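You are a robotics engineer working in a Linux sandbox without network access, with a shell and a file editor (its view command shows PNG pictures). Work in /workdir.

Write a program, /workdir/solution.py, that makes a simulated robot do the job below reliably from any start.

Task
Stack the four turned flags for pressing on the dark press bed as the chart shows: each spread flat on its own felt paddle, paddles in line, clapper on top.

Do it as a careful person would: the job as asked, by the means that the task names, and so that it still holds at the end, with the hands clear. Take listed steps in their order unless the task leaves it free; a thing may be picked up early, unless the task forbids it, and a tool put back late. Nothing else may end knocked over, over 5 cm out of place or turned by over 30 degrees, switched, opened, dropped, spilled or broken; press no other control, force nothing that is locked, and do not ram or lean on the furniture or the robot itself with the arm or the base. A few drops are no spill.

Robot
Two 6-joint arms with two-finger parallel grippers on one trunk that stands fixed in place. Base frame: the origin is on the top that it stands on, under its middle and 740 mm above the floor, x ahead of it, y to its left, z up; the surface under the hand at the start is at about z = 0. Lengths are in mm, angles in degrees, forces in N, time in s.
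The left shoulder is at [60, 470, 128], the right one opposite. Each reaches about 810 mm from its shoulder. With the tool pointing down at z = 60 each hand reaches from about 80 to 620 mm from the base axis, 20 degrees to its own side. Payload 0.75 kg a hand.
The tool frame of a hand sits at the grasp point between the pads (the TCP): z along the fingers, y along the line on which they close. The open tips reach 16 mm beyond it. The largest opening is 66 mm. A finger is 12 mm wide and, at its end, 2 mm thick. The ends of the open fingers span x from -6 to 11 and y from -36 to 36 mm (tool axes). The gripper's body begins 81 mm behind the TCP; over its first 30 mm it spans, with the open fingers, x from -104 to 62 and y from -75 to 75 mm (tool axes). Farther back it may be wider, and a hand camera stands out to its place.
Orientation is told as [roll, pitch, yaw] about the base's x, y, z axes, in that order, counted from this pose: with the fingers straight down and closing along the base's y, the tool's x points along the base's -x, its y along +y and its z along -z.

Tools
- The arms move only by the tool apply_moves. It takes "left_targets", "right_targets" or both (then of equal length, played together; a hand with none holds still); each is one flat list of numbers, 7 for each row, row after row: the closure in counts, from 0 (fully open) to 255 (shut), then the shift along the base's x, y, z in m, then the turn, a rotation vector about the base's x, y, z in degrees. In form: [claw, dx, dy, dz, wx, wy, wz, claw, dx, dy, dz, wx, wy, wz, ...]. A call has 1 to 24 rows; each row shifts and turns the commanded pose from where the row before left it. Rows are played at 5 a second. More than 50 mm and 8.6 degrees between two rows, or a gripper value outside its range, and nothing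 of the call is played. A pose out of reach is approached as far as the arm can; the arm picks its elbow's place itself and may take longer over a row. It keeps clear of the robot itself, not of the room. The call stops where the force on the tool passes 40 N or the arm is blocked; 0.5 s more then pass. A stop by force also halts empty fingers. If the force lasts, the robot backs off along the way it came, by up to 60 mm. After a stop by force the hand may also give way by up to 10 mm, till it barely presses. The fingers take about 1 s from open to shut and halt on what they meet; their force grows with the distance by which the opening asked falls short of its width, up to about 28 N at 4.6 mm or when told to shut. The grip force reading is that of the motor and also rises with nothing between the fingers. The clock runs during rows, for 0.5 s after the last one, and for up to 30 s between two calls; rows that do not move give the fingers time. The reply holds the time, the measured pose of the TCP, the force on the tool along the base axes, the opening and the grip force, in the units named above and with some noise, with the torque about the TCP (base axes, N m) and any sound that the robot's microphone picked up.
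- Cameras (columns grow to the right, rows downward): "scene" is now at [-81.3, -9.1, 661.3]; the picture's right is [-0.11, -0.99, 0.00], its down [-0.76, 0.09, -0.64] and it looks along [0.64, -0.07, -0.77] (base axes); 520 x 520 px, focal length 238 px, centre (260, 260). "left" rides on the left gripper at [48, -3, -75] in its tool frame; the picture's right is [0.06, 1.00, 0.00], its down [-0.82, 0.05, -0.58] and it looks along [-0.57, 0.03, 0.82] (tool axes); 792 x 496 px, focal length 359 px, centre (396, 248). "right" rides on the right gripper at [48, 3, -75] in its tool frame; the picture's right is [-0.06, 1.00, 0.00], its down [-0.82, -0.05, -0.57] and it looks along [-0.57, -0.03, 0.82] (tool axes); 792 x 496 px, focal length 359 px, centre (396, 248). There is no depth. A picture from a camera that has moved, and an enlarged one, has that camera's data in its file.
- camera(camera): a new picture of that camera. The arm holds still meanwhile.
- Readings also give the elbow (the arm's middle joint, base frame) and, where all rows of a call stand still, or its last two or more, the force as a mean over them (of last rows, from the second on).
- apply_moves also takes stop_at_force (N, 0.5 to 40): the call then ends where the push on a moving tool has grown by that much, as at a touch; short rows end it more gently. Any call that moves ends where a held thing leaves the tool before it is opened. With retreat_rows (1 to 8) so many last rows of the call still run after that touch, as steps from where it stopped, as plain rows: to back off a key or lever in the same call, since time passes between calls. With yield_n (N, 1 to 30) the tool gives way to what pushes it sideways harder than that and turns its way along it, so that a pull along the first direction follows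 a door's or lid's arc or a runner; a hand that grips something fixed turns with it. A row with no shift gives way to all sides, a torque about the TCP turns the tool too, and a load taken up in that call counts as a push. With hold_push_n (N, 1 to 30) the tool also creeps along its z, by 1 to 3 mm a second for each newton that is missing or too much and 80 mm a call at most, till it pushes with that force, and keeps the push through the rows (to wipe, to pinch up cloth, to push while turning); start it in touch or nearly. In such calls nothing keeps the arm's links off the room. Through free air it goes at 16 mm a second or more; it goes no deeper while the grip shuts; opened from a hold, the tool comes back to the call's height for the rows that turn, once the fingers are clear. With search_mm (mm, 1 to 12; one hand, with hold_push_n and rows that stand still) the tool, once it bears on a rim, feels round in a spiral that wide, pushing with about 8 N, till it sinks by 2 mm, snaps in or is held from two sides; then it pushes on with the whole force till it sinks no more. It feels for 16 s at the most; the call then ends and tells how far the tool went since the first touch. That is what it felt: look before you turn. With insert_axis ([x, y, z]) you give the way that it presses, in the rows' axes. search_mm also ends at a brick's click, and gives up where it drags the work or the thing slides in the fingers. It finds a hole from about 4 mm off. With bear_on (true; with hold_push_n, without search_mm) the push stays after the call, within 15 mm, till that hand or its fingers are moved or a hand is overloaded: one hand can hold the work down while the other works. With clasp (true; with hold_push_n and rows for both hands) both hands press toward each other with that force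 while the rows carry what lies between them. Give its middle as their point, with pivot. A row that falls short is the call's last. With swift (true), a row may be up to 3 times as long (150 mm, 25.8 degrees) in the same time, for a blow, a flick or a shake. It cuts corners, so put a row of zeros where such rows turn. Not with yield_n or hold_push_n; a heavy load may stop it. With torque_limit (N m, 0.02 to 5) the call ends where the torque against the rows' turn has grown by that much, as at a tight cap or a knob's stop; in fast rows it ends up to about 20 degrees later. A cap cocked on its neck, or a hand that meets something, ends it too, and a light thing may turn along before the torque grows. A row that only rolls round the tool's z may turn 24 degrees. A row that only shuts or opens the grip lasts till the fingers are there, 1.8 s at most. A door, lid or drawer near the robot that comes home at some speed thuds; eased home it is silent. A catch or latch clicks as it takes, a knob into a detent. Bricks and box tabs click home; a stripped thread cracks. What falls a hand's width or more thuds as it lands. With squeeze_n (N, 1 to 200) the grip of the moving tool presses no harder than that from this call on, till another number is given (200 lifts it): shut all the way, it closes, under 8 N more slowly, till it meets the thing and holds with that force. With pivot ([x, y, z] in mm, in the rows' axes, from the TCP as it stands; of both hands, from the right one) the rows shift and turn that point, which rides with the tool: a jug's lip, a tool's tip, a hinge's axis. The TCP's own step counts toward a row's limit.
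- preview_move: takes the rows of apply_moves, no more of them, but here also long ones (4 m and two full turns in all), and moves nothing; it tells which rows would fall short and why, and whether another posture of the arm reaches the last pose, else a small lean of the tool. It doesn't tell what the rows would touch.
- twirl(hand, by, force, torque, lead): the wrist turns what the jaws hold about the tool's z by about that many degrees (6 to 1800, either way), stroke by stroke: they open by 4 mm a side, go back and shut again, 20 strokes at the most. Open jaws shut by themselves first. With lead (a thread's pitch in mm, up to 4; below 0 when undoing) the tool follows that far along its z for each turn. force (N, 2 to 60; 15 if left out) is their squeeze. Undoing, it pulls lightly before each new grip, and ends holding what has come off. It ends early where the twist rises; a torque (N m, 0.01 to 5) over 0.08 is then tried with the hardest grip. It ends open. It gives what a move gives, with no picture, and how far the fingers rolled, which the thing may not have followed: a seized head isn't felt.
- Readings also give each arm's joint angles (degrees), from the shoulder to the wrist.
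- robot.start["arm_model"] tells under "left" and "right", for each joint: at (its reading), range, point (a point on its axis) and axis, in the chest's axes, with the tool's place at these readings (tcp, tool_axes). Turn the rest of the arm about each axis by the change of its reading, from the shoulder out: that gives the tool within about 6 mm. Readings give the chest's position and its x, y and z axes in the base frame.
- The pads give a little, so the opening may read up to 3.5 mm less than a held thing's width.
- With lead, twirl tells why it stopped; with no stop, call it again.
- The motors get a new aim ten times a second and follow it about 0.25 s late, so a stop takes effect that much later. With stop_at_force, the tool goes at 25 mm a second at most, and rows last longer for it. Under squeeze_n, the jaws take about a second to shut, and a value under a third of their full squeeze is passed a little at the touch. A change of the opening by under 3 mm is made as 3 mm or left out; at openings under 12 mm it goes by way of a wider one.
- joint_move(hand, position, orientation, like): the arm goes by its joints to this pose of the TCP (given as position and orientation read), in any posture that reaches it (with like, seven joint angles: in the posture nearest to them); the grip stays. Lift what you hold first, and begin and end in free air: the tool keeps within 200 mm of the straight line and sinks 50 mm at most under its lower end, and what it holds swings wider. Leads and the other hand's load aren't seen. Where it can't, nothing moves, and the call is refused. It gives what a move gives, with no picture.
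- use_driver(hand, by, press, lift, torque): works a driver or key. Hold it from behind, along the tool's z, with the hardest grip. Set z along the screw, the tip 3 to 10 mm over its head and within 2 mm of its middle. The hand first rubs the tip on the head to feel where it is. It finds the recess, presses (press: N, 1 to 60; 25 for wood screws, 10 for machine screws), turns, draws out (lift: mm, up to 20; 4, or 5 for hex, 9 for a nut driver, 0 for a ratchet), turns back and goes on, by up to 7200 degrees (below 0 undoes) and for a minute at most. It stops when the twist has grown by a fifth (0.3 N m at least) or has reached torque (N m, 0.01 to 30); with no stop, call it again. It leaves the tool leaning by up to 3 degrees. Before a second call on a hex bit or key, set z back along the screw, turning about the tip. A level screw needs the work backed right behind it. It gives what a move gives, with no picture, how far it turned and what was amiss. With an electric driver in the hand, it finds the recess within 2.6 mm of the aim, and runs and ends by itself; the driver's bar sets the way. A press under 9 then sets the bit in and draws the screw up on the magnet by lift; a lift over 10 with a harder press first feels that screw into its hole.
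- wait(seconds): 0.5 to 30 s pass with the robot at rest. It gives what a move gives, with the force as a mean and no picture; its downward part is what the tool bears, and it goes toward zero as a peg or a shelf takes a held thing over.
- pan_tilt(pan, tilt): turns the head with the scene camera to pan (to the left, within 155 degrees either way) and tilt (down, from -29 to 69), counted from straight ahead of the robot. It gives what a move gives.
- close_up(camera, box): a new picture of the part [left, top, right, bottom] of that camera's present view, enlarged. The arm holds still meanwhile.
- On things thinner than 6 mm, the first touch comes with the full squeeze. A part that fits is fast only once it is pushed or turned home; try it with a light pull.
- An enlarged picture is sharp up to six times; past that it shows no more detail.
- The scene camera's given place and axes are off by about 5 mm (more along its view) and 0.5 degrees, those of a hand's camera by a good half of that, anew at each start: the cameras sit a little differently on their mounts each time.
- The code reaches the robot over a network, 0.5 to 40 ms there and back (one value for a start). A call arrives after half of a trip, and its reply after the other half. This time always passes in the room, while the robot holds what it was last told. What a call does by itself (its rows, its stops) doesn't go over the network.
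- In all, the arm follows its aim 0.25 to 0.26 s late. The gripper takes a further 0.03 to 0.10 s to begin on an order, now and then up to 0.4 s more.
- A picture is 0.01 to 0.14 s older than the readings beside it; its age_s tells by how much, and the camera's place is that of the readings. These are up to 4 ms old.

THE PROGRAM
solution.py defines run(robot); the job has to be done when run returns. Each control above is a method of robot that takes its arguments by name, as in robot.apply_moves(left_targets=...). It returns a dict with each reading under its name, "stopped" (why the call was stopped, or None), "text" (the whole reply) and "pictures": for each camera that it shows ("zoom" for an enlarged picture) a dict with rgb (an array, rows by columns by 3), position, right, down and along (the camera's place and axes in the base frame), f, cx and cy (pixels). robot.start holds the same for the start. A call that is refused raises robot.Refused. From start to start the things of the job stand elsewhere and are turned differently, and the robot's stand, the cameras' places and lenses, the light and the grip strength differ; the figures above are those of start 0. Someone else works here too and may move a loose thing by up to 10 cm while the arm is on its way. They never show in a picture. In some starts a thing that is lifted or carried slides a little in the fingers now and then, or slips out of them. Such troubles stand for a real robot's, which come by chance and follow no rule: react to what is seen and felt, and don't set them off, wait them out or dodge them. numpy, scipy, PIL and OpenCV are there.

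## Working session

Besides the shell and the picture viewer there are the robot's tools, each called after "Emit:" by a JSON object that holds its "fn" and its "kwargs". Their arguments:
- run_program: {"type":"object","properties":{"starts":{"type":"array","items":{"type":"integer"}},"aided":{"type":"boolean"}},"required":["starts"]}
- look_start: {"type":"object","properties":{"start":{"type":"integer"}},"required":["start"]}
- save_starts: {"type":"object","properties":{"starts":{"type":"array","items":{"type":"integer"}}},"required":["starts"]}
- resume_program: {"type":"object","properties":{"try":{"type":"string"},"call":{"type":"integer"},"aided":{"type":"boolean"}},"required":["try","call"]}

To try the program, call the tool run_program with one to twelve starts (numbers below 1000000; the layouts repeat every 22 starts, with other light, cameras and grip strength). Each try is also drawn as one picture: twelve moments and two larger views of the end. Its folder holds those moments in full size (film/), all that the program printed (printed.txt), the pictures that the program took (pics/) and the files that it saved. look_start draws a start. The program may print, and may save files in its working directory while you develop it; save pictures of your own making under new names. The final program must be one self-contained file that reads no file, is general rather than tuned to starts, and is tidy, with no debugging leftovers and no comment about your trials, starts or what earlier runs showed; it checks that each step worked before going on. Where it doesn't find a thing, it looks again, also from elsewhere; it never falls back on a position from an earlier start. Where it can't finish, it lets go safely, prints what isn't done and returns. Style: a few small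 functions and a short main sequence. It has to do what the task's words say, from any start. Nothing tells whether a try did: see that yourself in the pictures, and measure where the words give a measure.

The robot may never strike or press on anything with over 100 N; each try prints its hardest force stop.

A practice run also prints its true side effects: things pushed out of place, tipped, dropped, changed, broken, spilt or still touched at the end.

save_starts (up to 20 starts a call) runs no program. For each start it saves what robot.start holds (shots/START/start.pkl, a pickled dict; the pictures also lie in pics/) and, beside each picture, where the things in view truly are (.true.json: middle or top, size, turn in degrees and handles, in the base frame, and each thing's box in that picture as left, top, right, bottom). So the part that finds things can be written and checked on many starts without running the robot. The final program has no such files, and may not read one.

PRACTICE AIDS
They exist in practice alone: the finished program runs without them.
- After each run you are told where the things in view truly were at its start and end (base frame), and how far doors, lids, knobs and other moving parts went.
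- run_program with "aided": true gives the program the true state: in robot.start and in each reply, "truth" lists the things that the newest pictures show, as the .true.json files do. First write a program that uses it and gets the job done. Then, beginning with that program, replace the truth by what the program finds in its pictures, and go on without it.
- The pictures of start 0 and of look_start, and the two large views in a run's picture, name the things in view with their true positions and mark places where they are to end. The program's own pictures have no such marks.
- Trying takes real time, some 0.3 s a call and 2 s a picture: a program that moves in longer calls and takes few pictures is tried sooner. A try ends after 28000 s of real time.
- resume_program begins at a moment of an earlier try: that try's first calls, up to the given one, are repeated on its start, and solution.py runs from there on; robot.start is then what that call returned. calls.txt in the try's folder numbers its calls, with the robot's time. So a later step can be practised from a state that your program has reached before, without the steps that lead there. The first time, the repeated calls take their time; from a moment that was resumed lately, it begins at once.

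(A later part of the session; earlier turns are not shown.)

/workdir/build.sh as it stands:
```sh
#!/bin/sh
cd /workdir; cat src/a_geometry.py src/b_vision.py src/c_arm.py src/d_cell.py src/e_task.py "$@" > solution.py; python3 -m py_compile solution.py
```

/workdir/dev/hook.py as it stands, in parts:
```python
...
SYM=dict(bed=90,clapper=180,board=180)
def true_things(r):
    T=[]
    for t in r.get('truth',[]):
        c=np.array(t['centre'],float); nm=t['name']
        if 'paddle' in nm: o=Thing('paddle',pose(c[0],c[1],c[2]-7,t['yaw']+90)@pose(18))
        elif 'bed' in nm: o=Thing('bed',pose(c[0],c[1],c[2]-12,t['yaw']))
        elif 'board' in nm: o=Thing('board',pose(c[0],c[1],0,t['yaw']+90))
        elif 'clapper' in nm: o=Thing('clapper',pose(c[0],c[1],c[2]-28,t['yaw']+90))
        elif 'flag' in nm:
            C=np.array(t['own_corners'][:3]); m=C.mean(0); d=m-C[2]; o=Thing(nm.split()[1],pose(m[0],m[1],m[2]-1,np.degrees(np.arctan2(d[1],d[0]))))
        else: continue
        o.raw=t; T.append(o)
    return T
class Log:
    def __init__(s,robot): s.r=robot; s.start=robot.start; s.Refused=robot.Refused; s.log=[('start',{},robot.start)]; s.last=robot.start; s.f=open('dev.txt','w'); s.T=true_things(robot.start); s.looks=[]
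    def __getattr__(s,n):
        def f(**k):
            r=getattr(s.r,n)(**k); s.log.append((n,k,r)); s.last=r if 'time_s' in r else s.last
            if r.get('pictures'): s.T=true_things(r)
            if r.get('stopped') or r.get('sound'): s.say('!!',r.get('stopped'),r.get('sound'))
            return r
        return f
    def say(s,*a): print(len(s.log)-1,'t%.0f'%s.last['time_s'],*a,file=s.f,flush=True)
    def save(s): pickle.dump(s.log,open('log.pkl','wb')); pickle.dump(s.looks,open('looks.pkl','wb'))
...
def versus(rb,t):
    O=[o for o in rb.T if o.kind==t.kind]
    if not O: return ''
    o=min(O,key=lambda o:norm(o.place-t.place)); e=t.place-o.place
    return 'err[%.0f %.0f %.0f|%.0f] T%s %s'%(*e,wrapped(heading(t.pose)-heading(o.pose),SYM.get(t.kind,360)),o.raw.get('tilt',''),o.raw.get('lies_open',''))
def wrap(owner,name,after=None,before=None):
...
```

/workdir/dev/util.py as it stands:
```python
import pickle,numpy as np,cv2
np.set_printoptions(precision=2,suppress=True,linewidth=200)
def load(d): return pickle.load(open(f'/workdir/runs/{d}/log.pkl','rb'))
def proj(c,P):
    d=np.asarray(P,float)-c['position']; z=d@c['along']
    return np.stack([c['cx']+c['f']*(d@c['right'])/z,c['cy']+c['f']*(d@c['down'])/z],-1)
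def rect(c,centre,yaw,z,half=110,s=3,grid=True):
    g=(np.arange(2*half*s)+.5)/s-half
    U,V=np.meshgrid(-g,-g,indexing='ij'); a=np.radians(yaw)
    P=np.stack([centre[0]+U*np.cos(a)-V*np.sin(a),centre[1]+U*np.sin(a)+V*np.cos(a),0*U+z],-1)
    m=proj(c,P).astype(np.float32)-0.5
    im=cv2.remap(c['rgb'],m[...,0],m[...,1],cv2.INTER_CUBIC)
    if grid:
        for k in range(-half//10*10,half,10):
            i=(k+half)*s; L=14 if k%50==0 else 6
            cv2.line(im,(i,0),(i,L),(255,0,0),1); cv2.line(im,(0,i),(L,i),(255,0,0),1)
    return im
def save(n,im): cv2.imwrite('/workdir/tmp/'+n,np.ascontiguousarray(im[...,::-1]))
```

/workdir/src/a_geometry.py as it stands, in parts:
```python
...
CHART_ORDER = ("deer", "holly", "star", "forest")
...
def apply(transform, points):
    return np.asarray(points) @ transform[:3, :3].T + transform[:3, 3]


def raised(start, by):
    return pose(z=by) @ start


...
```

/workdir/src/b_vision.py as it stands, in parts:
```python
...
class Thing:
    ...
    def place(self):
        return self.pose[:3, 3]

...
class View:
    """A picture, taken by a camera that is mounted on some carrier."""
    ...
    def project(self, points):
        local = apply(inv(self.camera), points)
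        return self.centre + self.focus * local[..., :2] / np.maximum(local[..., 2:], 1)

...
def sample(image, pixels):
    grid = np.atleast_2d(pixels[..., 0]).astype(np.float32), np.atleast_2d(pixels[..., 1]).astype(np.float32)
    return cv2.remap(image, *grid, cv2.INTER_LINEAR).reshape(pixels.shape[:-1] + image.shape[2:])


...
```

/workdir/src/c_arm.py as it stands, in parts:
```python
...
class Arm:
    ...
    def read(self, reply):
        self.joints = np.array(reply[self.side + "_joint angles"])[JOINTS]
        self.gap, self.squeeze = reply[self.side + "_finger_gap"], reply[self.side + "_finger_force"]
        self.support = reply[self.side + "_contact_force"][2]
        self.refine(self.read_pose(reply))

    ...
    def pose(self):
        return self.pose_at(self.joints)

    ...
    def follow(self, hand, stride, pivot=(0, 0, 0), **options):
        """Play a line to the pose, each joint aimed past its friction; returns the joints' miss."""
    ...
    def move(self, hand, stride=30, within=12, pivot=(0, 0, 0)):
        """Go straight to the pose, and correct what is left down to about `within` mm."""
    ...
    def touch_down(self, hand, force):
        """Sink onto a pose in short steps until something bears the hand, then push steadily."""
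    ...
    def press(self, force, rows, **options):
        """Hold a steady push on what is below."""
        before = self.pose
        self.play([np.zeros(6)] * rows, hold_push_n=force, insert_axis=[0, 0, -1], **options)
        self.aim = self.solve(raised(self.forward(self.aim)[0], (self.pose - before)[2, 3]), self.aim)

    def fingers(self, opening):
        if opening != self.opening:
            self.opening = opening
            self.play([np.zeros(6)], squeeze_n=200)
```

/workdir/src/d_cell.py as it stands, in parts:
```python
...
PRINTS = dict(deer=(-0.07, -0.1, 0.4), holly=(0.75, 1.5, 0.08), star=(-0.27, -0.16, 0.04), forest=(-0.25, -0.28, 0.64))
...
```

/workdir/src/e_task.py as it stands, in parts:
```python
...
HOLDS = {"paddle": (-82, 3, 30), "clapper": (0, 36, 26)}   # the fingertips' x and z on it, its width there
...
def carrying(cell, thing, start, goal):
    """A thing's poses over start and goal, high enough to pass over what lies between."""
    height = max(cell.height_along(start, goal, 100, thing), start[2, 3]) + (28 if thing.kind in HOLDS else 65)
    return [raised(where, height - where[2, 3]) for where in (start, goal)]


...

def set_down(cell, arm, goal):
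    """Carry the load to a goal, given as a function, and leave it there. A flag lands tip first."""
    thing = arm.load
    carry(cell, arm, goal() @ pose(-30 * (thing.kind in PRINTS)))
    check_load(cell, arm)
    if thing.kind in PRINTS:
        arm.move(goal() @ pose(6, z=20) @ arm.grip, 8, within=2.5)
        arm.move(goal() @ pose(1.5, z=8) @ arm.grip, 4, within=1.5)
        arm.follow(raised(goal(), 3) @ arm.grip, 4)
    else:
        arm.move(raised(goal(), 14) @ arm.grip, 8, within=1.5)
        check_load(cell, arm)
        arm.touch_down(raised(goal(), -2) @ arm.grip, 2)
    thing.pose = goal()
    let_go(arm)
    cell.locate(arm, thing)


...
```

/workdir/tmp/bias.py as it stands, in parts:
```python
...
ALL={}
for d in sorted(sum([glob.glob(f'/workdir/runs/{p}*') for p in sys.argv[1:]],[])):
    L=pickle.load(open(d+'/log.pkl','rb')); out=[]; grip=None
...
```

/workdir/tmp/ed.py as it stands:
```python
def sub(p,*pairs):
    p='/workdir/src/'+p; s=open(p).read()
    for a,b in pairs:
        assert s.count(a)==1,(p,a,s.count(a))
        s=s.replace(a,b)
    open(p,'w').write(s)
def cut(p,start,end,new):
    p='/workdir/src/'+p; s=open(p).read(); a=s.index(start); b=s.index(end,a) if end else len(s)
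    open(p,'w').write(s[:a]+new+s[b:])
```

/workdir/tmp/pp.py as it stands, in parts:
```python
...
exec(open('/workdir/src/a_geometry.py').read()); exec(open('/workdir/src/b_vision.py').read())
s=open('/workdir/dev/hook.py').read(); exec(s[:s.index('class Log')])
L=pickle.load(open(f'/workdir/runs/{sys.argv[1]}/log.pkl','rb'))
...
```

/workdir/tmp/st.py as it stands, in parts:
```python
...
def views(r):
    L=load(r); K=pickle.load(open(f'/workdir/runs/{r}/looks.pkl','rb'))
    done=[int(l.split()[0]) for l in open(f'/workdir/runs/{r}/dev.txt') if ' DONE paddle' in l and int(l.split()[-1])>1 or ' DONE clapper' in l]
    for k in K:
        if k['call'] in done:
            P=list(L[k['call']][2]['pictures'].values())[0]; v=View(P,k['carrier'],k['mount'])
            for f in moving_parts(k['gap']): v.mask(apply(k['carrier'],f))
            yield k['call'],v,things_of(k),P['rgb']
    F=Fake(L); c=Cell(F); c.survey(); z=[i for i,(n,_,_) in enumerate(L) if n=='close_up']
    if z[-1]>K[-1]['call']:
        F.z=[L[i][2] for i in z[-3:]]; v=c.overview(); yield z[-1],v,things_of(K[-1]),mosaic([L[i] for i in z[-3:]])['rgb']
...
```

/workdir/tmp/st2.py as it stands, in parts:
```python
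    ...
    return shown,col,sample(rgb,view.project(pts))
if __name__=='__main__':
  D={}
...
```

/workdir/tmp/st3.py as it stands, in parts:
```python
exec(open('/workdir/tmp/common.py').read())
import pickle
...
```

View /workdir/tmp/a.png

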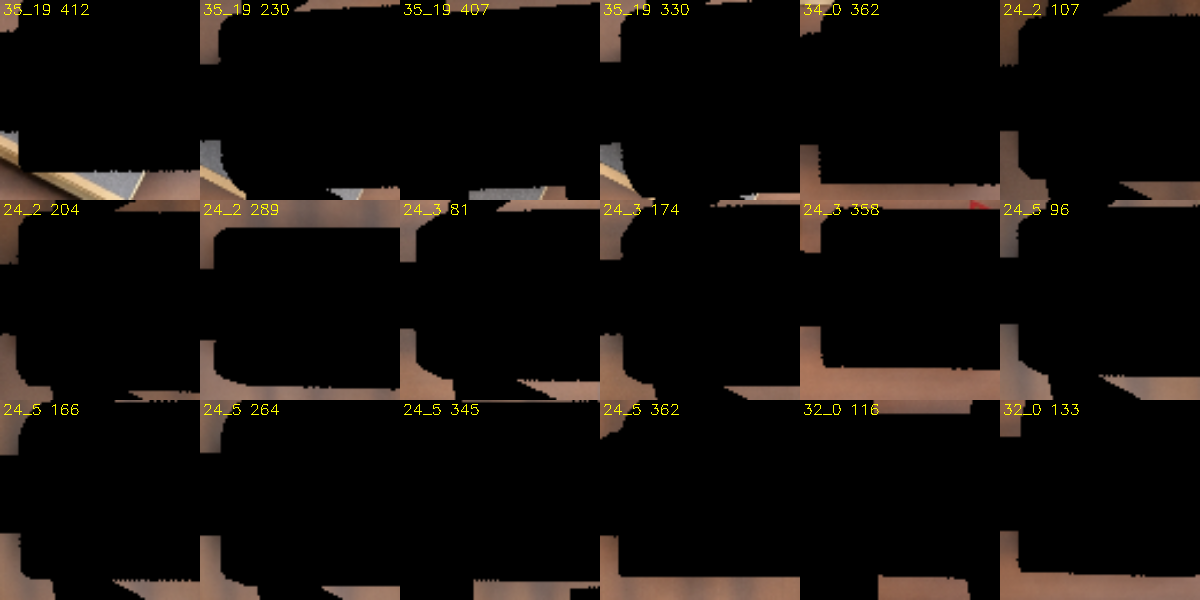

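```bash
cd /workdir && cat > tmp/fl.py <<'E'
exec(open('/workdir/tmp/common.py').read())
import pickle,re
s=open('/workdir/dev/hook.py').read(); exec(s[s.index('def true_things'):s.index('class Log')])
def lie(r,kind):
    T=true_things(r); O=[o for o in T if o.kind==kind and o.place[2]>35]
    if not O: return None
    o=O[0]; below=[p for p in T if p.kind=='paddle' and 5<o.place[2]-p.place[2]<26 and norm((p.place-o.place)[:2])<60]
    if not below: return None
    p=min(below,key=lambda p:abs(o.place[2]-p.place[2]-12)); C=apply(inv(p.pose),o.raw['own_corners'][:3])
    return dict(len=norm((C[:2].mean(0)-C[2])[:2]),w=norm((C[0]-C[1])[:2]),top=o.raw['top_z']-p.place[2],open=o.raw['lies_open'],C=C)
def cases(prefixes):
    for d in sorted(sum([glob.glob(f'/workdir/runs/{p}*') for p in prefixes],[])):
        r=d.split('/')[-1]; L=load(r); K={k['call']:k for k in pickle.load(open(d+'/looks.pkl','rb'))}
        for l in open(d+'/dev.txt'):
            m=re.match(r'(\d+) t\d+ DONE (deer|holly|star|forest)',l)
            if m and int(m[1]) in K:
                c,kind=int(m[1]),m[2]; first=lie(L[c][2],kind); later=[x for x in (lie(q[2],kind) for q in L[c:] if q[2].get('pictures')) if x]
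                if first: yield r,c,kind,L[c][2],K[c],first,later[-1]
if __name__=='__main__':
    out=[]
    for r,c,kind,rep,k,a,b in cases(sys.argv[1:]):
        t=[t for t in k['things'] if t[0]==kind][0]
        out.append((b['open'],b['len']*b['w'],'%s %d %s %d/%d laid len %.0f w %.0f top %.0f o%.2f -> len %.0f w %.0f o%.2f'%(r[1:],c,kind[:2],t[2],t[3],a['len'],a['w'],a['top'],a['open'],b['len'],b['w'],b['open'])))
    out.sort(key=lambda o:o[1]); print(len(out)); [print(o[2]) for o in out[:24]]
E
python3 tmp/fl.py 034 035 037
```

```text
55
37_start10 55 de 42/63 laid len 78 w 72 top 32 o0.85 -> len 75 w 56 o0.76
35_start1 275 st 51/66 laid len 52 w 74 top 26 o1.00 -> len 59 w 76 o1.00
37_start5 198 st 51/66 laid len 53 w 74 top 21 o1.00 -> len 60 w 75 o1.00
35_start1 67 de 62/66 laid len 85 w 72 top 29 o0.95 -> len 88 w 61 o0.93
37_start10 325 fo 57/66 laid len 83 w 73 top 31 o0.95 -> len 87 w 62 o0.96
34_start0 70 de 62/66 laid len 85 w 73 top 30 o0.99 -> len 91 w 61 o1.00
35_start16 118 ho 46/66 laid len 88 w 66 top 35 o0.91 -> len 93 w 62 o1.00
37_start10 227 st 60/66 laid len 86 w 71 top 29 o0.96 -> len 89 w 72 o1.00
34_start1 236 st 63/66 laid len 87 w 74 top 25 o1.00 -> len 87 w 74 o1.00
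37_start17 288 fo 64/66 laid len 93 w 73 top 25 o1.00 -> len 93 w 73 o1.00
37_start5 274 fo 42/66 laid len 86 w 72 top 28 o0.93 -> len 93 w 75 o1.00
37_start5 124 ho 57/66 laid len 88 w 71 top 27 o0.97 -> len 93 w 75 o1.00
37_start11 58 de 40/66 laid len 85 w 58 top 33 o0.87 -> len 96 w 73 o1.00
34_start2 328 fo 59/66 laid len 85 w 73 top 28 o0.99 -> len 94 w 75 o1.00
35_start16 271 fo 60/66 laid len 87 w 69 top 35 o0.99 -> len 97 w 74 o1.00
37_start17 55 de 50/66 laid len 84 w 74 top 27 o0.93 -> len 96 w 75 o1.00
35_start19 354 fo 45/66 laid len 84 w 72 top 31 o0.97 -> len 98 w 74 o1.00
37_start11 185 st 64/66 laid len 88 w 72 top 27 o0.97 -> len 97 w 74 o1.00
37_start13 119 ho 53/66 laid len 92 w 67 top 31 o1.00 -> len 98 w 74 o1.00
34_start18 155 ho 59/66 laid len 90 w 68 top 33 o0.97 -> len 100 w 72 o1.00
37_start17 211 st 65/66 laid len 86 w 74 top 27 o0.97 -> len 97 w 75 o1.00
34_start2 56 de 65/66 laid len 87 w 73 top 26 o0.97 -> len 98 w 74 o1.00
37_start17 128 ho 53/66 laid len 97 w 60 top 28 o1.00 -> len 98 w 74 o1.00
34_start2 200 st 59/66 laid len 90 w 74 top 29 o1.00 -> len 97 w 75 o1.00
```

```bash
cd /workdir && cat > tmp/fl2.py <<'E'
exec(open('/workdir/tmp/fl.py').read().split("if __name__")[0])
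def top_view(rep,k,kind,px=2):
    P=list(rep['pictures'].values())[0]; v=View(P,k['carrier'],k['mount'])
    f=[t for t in k['things'] if t[0]==kind][0]; pad=min([t for t in k['things'] if t[0]=='paddle'],key=lambda t:norm(t[1][:3,3]-f[1][:3,3]+(0,0,11)))
    X,Y=np.meshgrid(np.arange(70,-70,-1/px),np.arange(-52,52,1/px)); pts=apply(pad[1],np.dstack([X,Y,0*X+12]))
    return sample(P['rgb'],v.project(pts))
if __name__=='__main__':
    out=[]
    for r,c,kind,rep,k,a,b in cases(sys.argv[1:]):
        im=top_view(rep,k,kind); cv2.putText(im,'%s %.0fx%.0f>%.0fx%.0f o%.2f'%(r[1:].replace('start',''),a['len'],a['w'],b['len'],b['w'],b['open']),(2,14),0,.5,(255,255,0),1,cv2.LINE_AA); out.append((b['len']*b['w'],im))
    out.sort(key=lambda o:o[0]); ims=[o[1] for o in out[:20]+out[-5:]]
    save('a.png',np.vstack([np.hstack(ims[i:i+5]) for i in range(0,25,5)]))
E
python3 tmp/fl2.py 034 035 037
```

```text
(no output)
```

View /workdir/tmp/a.png

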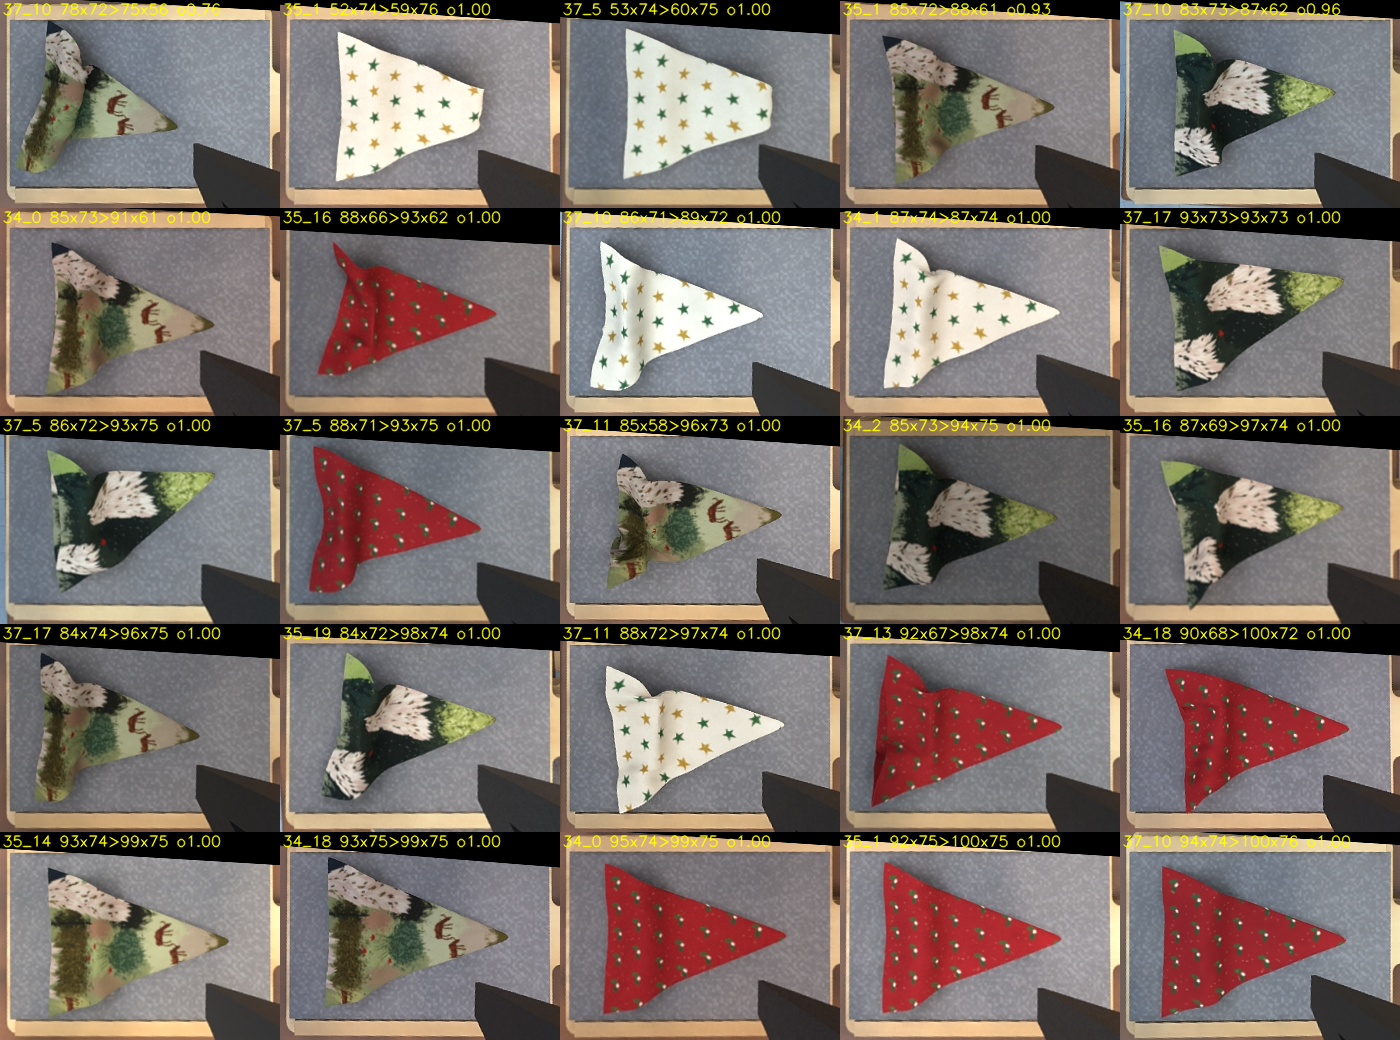

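```bash
cd /workdir && ls dev && cat dev/e13.py && for f in dev/e9.py dev/e10.py dev/e11.py dev/e12.py; do echo "## $f"; head -c 1500 $f; done; grep -l -i "spread\|smooth\|iron" dev/*.py
```

```text
base.py
e1.py
e10.py
e11.py
e12.py
e13.py
e2.py
e3.py
e4.py
e5.py
e6.py
e7.py
e8.py
e9.py
hook.py
kin.py
log.py
util.py
vis0.py
CONF=[(-10,30),(-20,30),(-30,30),(-40,30),(-25,24),(-35,24),(-15,24),(-45,24)]
def corners(name,ref,off):
    LOG.camera(camera='right'); O=[t for t in LOG.T if t.kind==name]
    if not O: return None,0
    return apply(inv(ref),np.array(O[0].raw['own_corners'][:3])+off),O[0].raw['lies_open'],O[0].raw['top_z']
def desc(C,o,top=0):
    if C is None: return '?'
    b=C[1]-C[0]; m=C[:2].mean(0); d=m-C[2]
    return 'z%s ay %.0f len %.0f w %.0f base %.0f top %.0f %s'%(C[:,2].round().astype(int),np.degrees(np.arctan2(d[1],d[0])),norm(d[:2]),norm(b[:2]),m[0],top,o)
def _run(robot):
    n=int(robot.start['right_position'][0]*10)
    cell=Cell(robot); cell.survey(); arm=cell.right
    for i,name in enumerate(CHART_ORDER):
        x,op=CONF[(i+n)%4+4*(n//4%2)]
        try:
            flag=cell.nearest(name,np.zeros(3)); grip=pose(x,yaw=90)@TIPS
            if not has_room(cell,flag,flag.pose@grip,30): continue
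            cell.approach(arm,flag,grip); off=flag.place-[t for t in LOG.T if t.kind==name][0].place; off[2]=0; goal=flag.pose
            arm.fingers(op); arm.touch_down(flag.pose@grip,5); arm.opening=0; arm.press(5,5,squeeze_n=8)
            cell.pinched.add(name); g=[arm.gap]
            take_hold(arm,flag,grip,-1,19); arm.move(raised(arm.pose,85),15); g.append(arm.gap)
            h=corners(name,arm.pose@pose(z=-16,yaw=-90),off)[0]
            arm.move(goal@pose(45,0,85)@arm.grip,15); arm.move(goal@pose(-6,0,20)@arm.grip,8,within=2.5); arm.move(goal@pose(-1.5,0,8)@arm.grip,4,within=1.5); arm.follow(raised(goal,3)@arm.grip,4)
            let_go(arm)
            LOG.say('RES',x,op,name[:2],g,'hang',h[:,[0,2]].round().astype(int).tolist()[1:] if h is not None else '','|',desc(*corners(name,goal,off)))
        except Trouble as e: LOG.say('RES',x,op,name,str(e)[:60]); let_go(arm)
## dev/e9.py
BEDS=[(326,-260),(315,-247),(378,-262),(325,-221),(321,-222),(357,-235),(319,-247),(312,-238)]
CONF=[(22,8,5),(30,4,5),(30,10,5),(38,2,5),(30,4,2.5),(22,4,2.5),(16,10,4),(38,8,3)]
def corners(name,ref,off):
    LOG.camera(camera='right'); O=[t for t in LOG.T if t.kind==name]
    if not O: return None,0
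    return apply(inv(ref),np.array(O[0].raw['own_corners'][:3])+off),O[0].raw['lies_open']
def desc(C,o):
    if C is None: return '?'
    b=C[1]-C[0]; m=C[:2].mean(0); d=m-C[2]
    return 'z%s by %.0f ay %.0f len %.0f mid%s %s'%(C[:,2].round().astype(int),np.degrees(np.arctan2(-b[0],b[1])),np.degrees(np.arctan2(d[1],d[0])),norm(d[:2]),C.mean(0)[:2].round().astype(int),o)
def _run(robot):
    b=[t for t in LOG.T if t.kind=='bed'][0].place[:2]; n=int(np.argmin(norm(np.array(BEDS)-b,axis=1)))
    cell=Cell(robot); cell.survey(); arm=cell.right
    for rnd in range(2):
      for i,name in enumerate(CHART_ORDER):
        c=(n*4+i+n//2)%8; op,x,force=CONF[c]
        try:
            flag=cell.nearest(name,np.zeros(3)); grip=pose(x,yaw=90)@TIPS
            if not has_room(cell,flag,flag.pose@grip,op): continue
            cell.approach(arm,flag,grip); off=flag.place-[t for t in LOG.T if t.kind==name][0].place; off[2]=0; goal=flag.pose
            arm.fingers(op); touch_down(arm,flag.pose@grip,force); arm.opening=0; t0=LOG.last['time_s']; arm.press(force,5); T=LOG.last['time_s']-t0
            take_hold(arm,flag,grip,-1,19); arm.move(raised(arm.pose,65),15); g=(arm.gap,arm.squeeze)
  ## dev/e10.py
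import re
def _run(robot):
    cell=Cell(robot); arm=cell.left; cell.park(arm); here=arm.forward(arm.aim)[0]
    for z,lean,turn,claw in ((31,0,0,0),(31,0,0,128),(31,0,90,0),(31,24,0,0),(31,35,0,0),(80,0,0,0),(130,0,0,0),(31,0,-90,0)):
        out=[]
        for ang in (0,-20,-45,-70,-90):
            def at(r): return pose(60,470,z,ang)@pose(r,0,0)@pose(pitch=lean)@pose(yaw=turn)
            P=[here,at(300),at(90)]; rows=[]
            for a,b in zip(P,P[1:]):
                t=between(a,b); rows+=[claw,*t[:3]/1000,*t[3:]]
            txt=robot.preview_move(left_targets=rows)['text']; m=re.search(r'\(row (\d): (.*?); short by ([\d.]+)',txt)
            out.append((m.group(1),m.group(2)[-10:],90+float(m.group(3))) if m else txt[:40])
        LOG.say('PV',z,lean,turn,claw,out)
## dev/e11.py
import time
def run(robot):
    last=None
    for i in range(50):
        r=robot.close_up(camera='scene',box=[330,170,450,290]); time.sleep(0.02)
        now=[(t['name'][5:9],*np.round(t['centre']).astype(int).tolist(),t.get('yaw'),t.get('tilt',t.get('lies_open'))) for t in r['truth'] if ('padd' in t['name'] or 'holly' in t['name']) and t['centre'][1]<0]
        if now!=last: print(i,now[1:]); last=now
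    r=robot.wait(seconds=0.5); print(r['time_s'],r['left_finger_gap'])
## dev/e12.py
SQ=[5,9,13,7]
def corners(name,ref,off):
    LOG.camera(camera='right'); O=[t for t in LOG.T if t.kind==name]
    if not O: return None,0
    return apply(inv(ref),np.array(O[0].raw['own_corners'][:3])+off),O[0].raw['lies_open'],O[0].raw['top_z']
def desc(C,o,top=0):
    if C is None: return '?'
    b=C[1]-C[0]; m=C[:2].mean(0); d=m-C[2]
    return 'z%s ay %.0f len %.0f w %.0f base %.0f top %.0f %s'%(C[:,2].round().astype(int),np.degrees(np.arctan2(d[1],d[0])),norm(d[:2]),norm(b[:2]),m[0],top,o)
def _run(robot):
    b=[t for t in LOG.T if t.kind=='bed'][0].place[:2]; n=int(b.sum())
    cell=Cell(robot); cell.survey(); arm=cell.right
    for i,name in enumerate(CHART_ORDER):
        sq=SQ[(i+n)%4]
        try:
            flag=cell.nearest(name,np.zeros(3)); grip=PINCHES[0]
            if not has_room(cell,flag,flag.pose@grip,30): continue
            cell.approach(arm,flag,grip); off=flag.place-[t for t in LOG.T if t.kind==name][0].place; off[2]=0; goal=flag.pose
            arm.fingers(PINCH); arm.touch_down(flag.pose@grip,5); arm.opening=0; t0=LOG.last['time_s']; arm.press(5,5,squeeze_n=sq); T=LOG.last['time_s']-t0
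            cell.pinched.add(name); g=[(arm.gap,arm.squeeze)]
            take_hold(arm,flag,grip,-1,19); arm.move(raised(arm.pose,65),15); g.append((arm.gap,arm.squeeze))
            arm.move(goal@pose(-30,0,65)@arm.grip,15); arm.move(goal@pose(6,0,20)@arm.grip,8,within=2.5); arm.follow(raised(goal,2)@arm.grip,4); g.append((arm.gap,arm.squeeze))
            let_dev/e8.py
```

```bash
cd /workdir && grep -n -i "spread\|smooth\|iron" dev/e8.py | cut -c1-220; grep -lE "\.press\(|hold_push" dev/e[1-8].py; grep -h RES runs/02[0-3]*/dev.txt | cut -c1-200 | head -12; python3 - <<'E'
exec(open('/workdir/tmp/common.py').read())
# side views of the hanging flag just before it is laid
import pickle
ims=[]
for r,c in (('037_start5',198),('035_start1',275),('037_start10',55),('037_start10',123)):
    L=load(r); C=[i for i in range(c-14,c) if L[i][0]=='camera']
    print(r,C,[L[i][2].get('right_finger_gap') for i in range(c-14,c) if L[i][0]!='camera'])
    for i in C[:2]:
        ims.append(cv2.resize(L[i][2]['pictures']['right']['rgb'][40:400,200:600],(300,270)))
save('a.png',np.vstack([np.hstack(ims[i:i+4]) for i in range(0,len(ims),4)]))
E
```

```text
1:BACK=dict(deer=7,holly=7,star=0,forest=8); OFF=dict(deer=8,holly=4,star=8,forest=0); SPREAD=dict(deer=28,holly=28,star=34,forest=24)
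dev/e2.py
dev/e6.py
dev/e7.py
49 t57   RES deer [[49, -36, 15], [52, 38, 14], [-42, -9, 13]] 1.0
64 t85   RES deer [[49, -36, 15], [52, 38, 14], [-42, -9, 13]] 1.0
79 t114   RES deer [[49, -36, 15], [52, 38, 14], [-42, -9, 13]] 1.0
50 t58   RES deer [[53, -34, 22], [52, 35, 24], [-45, -2, 12]] 1.0
121 t155   RES holly [[44, -32, 13], [45, 41, 14], [-49, 0, 15]] 1.0
123 t156   RES holly [[44, -32, 13], [45, 41, 14], [-49, 0, 15]] 1.0
125 t157   RES holly [[44, -32, 13], [45, 41, 14], [-49, 0, 15]] 1.0
142 t181   RES holly [[42, -47, 28], [53, 24, 30], [-49, -4, 28]] 1.0
144 t182   RES holly [[42, -47, 28], [53, 24, 30], [-49, -4, 28]] 1.0
146 t183   RES holly [[42, -47, 28], [53, 24, 30], [-49, -4, 28]] 1.0
164 t208   RES holly [[41, -39, 16], [41, 33, 19], [-53, -7, 15]] 1.0
233 t296   RES star [[45, -39, 20], [52, 32, 14], [-49, 4, 12]] 1.0
037_start5 [189, 191] [30.1, 30.1, 30.1, 2.5, 2.5, 2.5, 2.5, 2.5, 2.5, 30.4, 30.4, 66.1]
035_start1 [266, 268] [30.0, 30.1, 30.1, 3.1, 3.0, 3.0, 2.9, 2.9, 2.9, 29.9, 29.9, 65.9]
037_start10 [45, 47] [30.0, 29.9, 8.1, 3.0, 3.0, 3.0, 3.0, 3.0, 3.0, 30.0, 30.0, 66.0]
037_start10 [] [30.0, 30.0, 30.0, 30.0, 30.0, 30.0, 30.0, 30.0, 30.0, 30.2, 30.2, 30.2, 30.0, 66.0]Traceback (most recent call last):
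  File "<stdin>", line 10, in <module>
    return _nx.concatenate(arrs, 0, dtype=dtype, casting=casting)
           ~~~~~~~~~~~~~~~^^^^^^^^^^^^^^^^^^^^^^^^^^^^^^^^^^^^^^^
ValueError: all the input array dimensions except for the concatenation axis must match exactly, but along dimension 1, the array at index 0 has size 1200 and the array at index 1 has size 600
```

View /workdir/tmp/a.png

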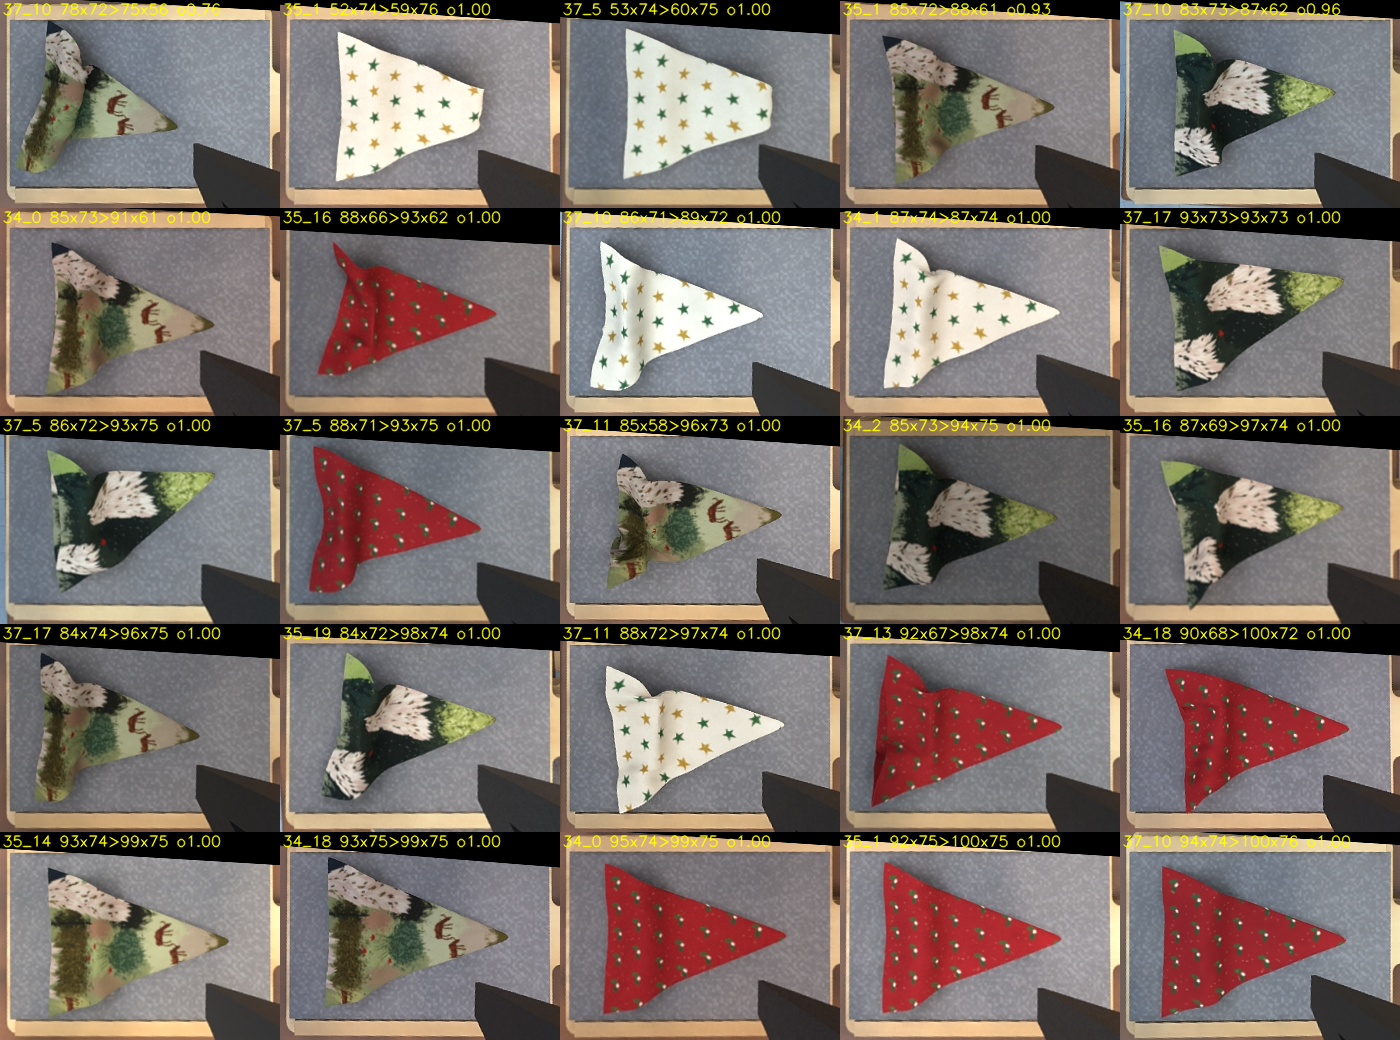

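```bash
cd /workdir && tail -n +8 dev/e8.py | cut -c1-260; grep -h "RES\|back\|spread" runs/01[0-9]*/dev.txt 2>/dev/null | cut -c1-170 | head -10; ls runs | head -30 | tr '\n' ' '; python3 - <<'E'
exec(open('/workdir/tmp/common.py').read())
ims=[]
for r,c in (('037_start5',191),('035_start1',268),('037_start10',47),('035_start14',None)):
    L=load(r)
    if c is None: c=[int(l.split()[0]) for l in open(f'/workdir/runs/{r}/dev.txt') if 'look r' in l and ' star ' in l][3]
    ims.append(cv2.resize(L[c][2]['pictures']['right']['rgb'][40:400,150:650],(375,270)))
    print(r,[ (np.round(np.array(t['own_corners'][:3])-L[c-1][2]['right_position']).tolist()) for t in L[c][2]['truth'] if 'flag' in t['name'] and t['centre'][2]>90])
save('a.png',np.hstack(ims))
E
```

```text
45 t51 RES gap 1.9
57 t65 RES gap 1.8
69 t78 RES gap 1.8
81 t91 RES gap 1.6
93 t104 RES gap 1.6
105 t124 RES gap 3.0
106 t126 Traceback (most recent call last):
47 t45 Traceback (most recent call last):
39 t45 RES gap 0.0
52 t64 RES gap 0.0
002_start1 003_start0 004_start9 005_start9 006_start9 007_start17 007_start8 007_start9 008_start8 008_start9 011_start0 012_start0 013_start1 013_start12 013_start14 013_start16 013_start19 013_start4 013_start9 014_start9 015_start9 016_start9 017_start9 018_start9 019_start9 020_start9 021_start9 022_start12 022_start5 022_start9 037_start5 [[[12.0, -38.0, -24.0], [18.0, 28.0, -24.0], [7.0, -7.0, -83.0]]]
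035_start1 [[[6.0, -43.0, -20.0], [24.0, 23.0, -26.0], [-1.0, -16.0, -85.0]]]
037_start10 [[[1.0, -36.0, -24.0], [19.0, 33.0, -25.0], [-18.0, 9.0, -83.0]]]
035_start14 [[[34.0, -28.0, -10.0], [24.0, 28.0, -7.0], [-44.0, -28.0, -45.0]]]
```

View /workdir/tmp/a.png

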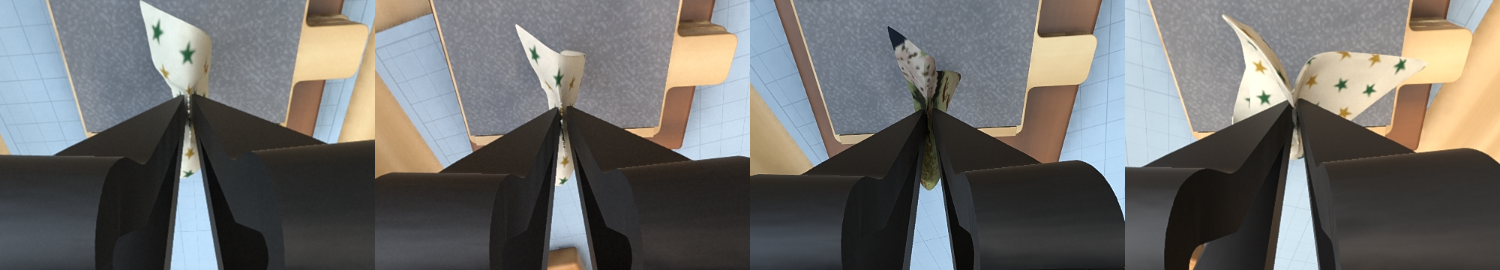

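```bash
cd /workdir && cat dev/e8.py | cut -c1-240; for r in 017 018 019 020 021; do echo "== $r $(ls runs/${r}*/ | tr '\n' ' ')"; grep -h "RES" runs/$r*/dev.txt | cut -c1-150 | head -8; done
```

```text
BACK=dict(deer=7,holly=7,star=0,forest=8); OFF=dict(deer=8,holly=4,star=8,forest=0); SPREAD=dict(deer=28,holly=28,star=34,forest=24)
_mf=move_flag
def move_flag(cell,arm,flag,grip,goal): _mf(cell,arm,flag,pose(OFF[flag.kind]-8)@grip,goal)
== 017 calls.txt dev.txt film film.png log.pkl looks.pkl pics printed.txt solution.py 
== 018 calls.txt dev.txt film film.png log.pkl looks.pkl pics printed.txt solution.py 
39 t45 RES gap 0.0
52 t64 RES gap 0.0
64 t76 RES gap 0.0
77 t90 RES gap 0.0
90 t104 RES gap 0.0
102 t117 RES gap 1.6
111 t129 RES down [[53.0, -13.0, 28.0], [57.0, 22.0, 29.0], [-34.0, -10.0, 12.0]] 1.0
115 t133 RES 15 [(-45, 72), (6, 18)] 26 [[54.0, -28.0, 28.0], [59.0, 33.0, 21.0], [-40.0, 1.0, 12.0]] 1.0
== 019 calls.txt dev.txt film film.png log.pkl looks.pkl pics printed.txt solution.py 
36 t42 RES 22 22 EMPTY
40 t45 RES    [[24, -306, -35], [10, -233, -35], [-79, -284, -36]] 1.0
48 t55 RES 16 22 EMPTY
52 t58 RES    [[16, -286, -35], [-20, -219, -35], [-88, -298, -36]] 1.0
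65 t74 RES hang 1.8 1.8 [[63, -43, 33], [70, 32, 32], [43, 1, 86]] 0.37
69 t79 RES down [[36, -41, 13], [41, 34, 13], [-38, 5, 12]] 1.0
73 t83 RES 28 22 8 4 [[37, -41, 13], [48, 33, 13], [-43, -6, 23]] 1.0
83 t92 RES 10 24 EMPTY
== 020 calls.txt dev.txt film film.png log.pkl looks.pkl pics printed.txt solution.py 
49 t57   RES deer [[49, -36, 15], [52, 38, 14], [-42, -9, 13]] 1.0
64 t85   RES deer [[49, -36, 15], [52, 38, 14], [-42, -9, 13]] 1.0
79 t114   RES deer [[49, -36, 15], [52, 38, 14], [-42, -9, 13]] 1.0
== 021 calls.txt dev.txt film film.png log.pkl looks.pkl pics printed.txt solution.py 
50 t58   RES deer [[53, -34, 22], [52, 35, 24], [-45, -2, 12]] 1.0
121 t155   RES holly [[44, -32, 13], [45, 41, 14], [-49, 0, 15]] 1.0
123 t156   RES holly [[44, -32, 13], [45, 41, 14], [-49, 0, 15]] 1.0
125 t157   RES holly [[44, -32, 13], [45, 41, 14], [-49, 0, 15]] 1.0
142 t181   RES holly [[42, -47, 28], [53, 24, 30], [-49, -4, 28]] 1.0
144 t182   RES holly [[42, -47, 28], [53, 24, 30], [-49, -4, 28]] 1.0
146 t183   RES holly [[42, -47, 28], [53, 24, 30], [-49, -4, 28]] 1.0
164 t208   RES holly [[41, -39, 16], [41, 33, 19], [-53, -7, 15]] 1.0
```

```bash
cd /workdir && python3 - <<'E'
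exec(open('tmp/ed.py').read())
sub('e_task.py',('(28 if thing.kind in HOLDS else 65)','(28 if thing.kind in HOLDS else 82)'),
('pose(-30 * (thing.kind in PRINTS))','pose(-65 * (thing.kind in PRINTS))'),
('''        arm.move(goal() @ pose(6, z=20) @ arm.grip, 8, within=2.5)
        arm.move(goal() @ pose(1.5, z=8) @ arm.grip, 4, within=1.5)
        arm.follow(raised(goal(), 3) @ arm.grip, 4)
''','''        spread_out(arm, goal())
'''),
('''def set_down(cell''','''def spread_out(arm, goal):
    arm.move(goal @ pose(6, z=20) @ arm.grip, 8, within=2.5)
    arm.move(goal @ pose(1.5, z=8) @ arm.grip, 4, within=1.5)
    arm.follow(raised(goal, 3) @ arm.grip, 4)


def set_down(cell'''))
E
cat > dev/e14.py <<'E'
_so=spread_out
def spread_out(arm,goal):
    v=(CHART_ORDER.index(arm.load.kind)+int(LOG.start['right_position'][0]*10))%4; LOG.say('VAR',v,arm.load.kind)
    if v==0: return _so(arm,goal)
    arm.move(goal@pose(6,z=20)@arm.grip,8,within=2.5); hand=goal@arm.grip
    if v==3:
        arm.move(raised(hand,11),8,within=1.5); arm.fingers(13)
    f,o={1:(2.5,32),2:(5,38),3:(4,38)}[v]
    arm.touch_down(hand,f); arm.opening=o; arm.press(f,5,squeeze_n=200)
E
./build.sh dev/hook.py dev/e14.py
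```

```text
(no output)
```

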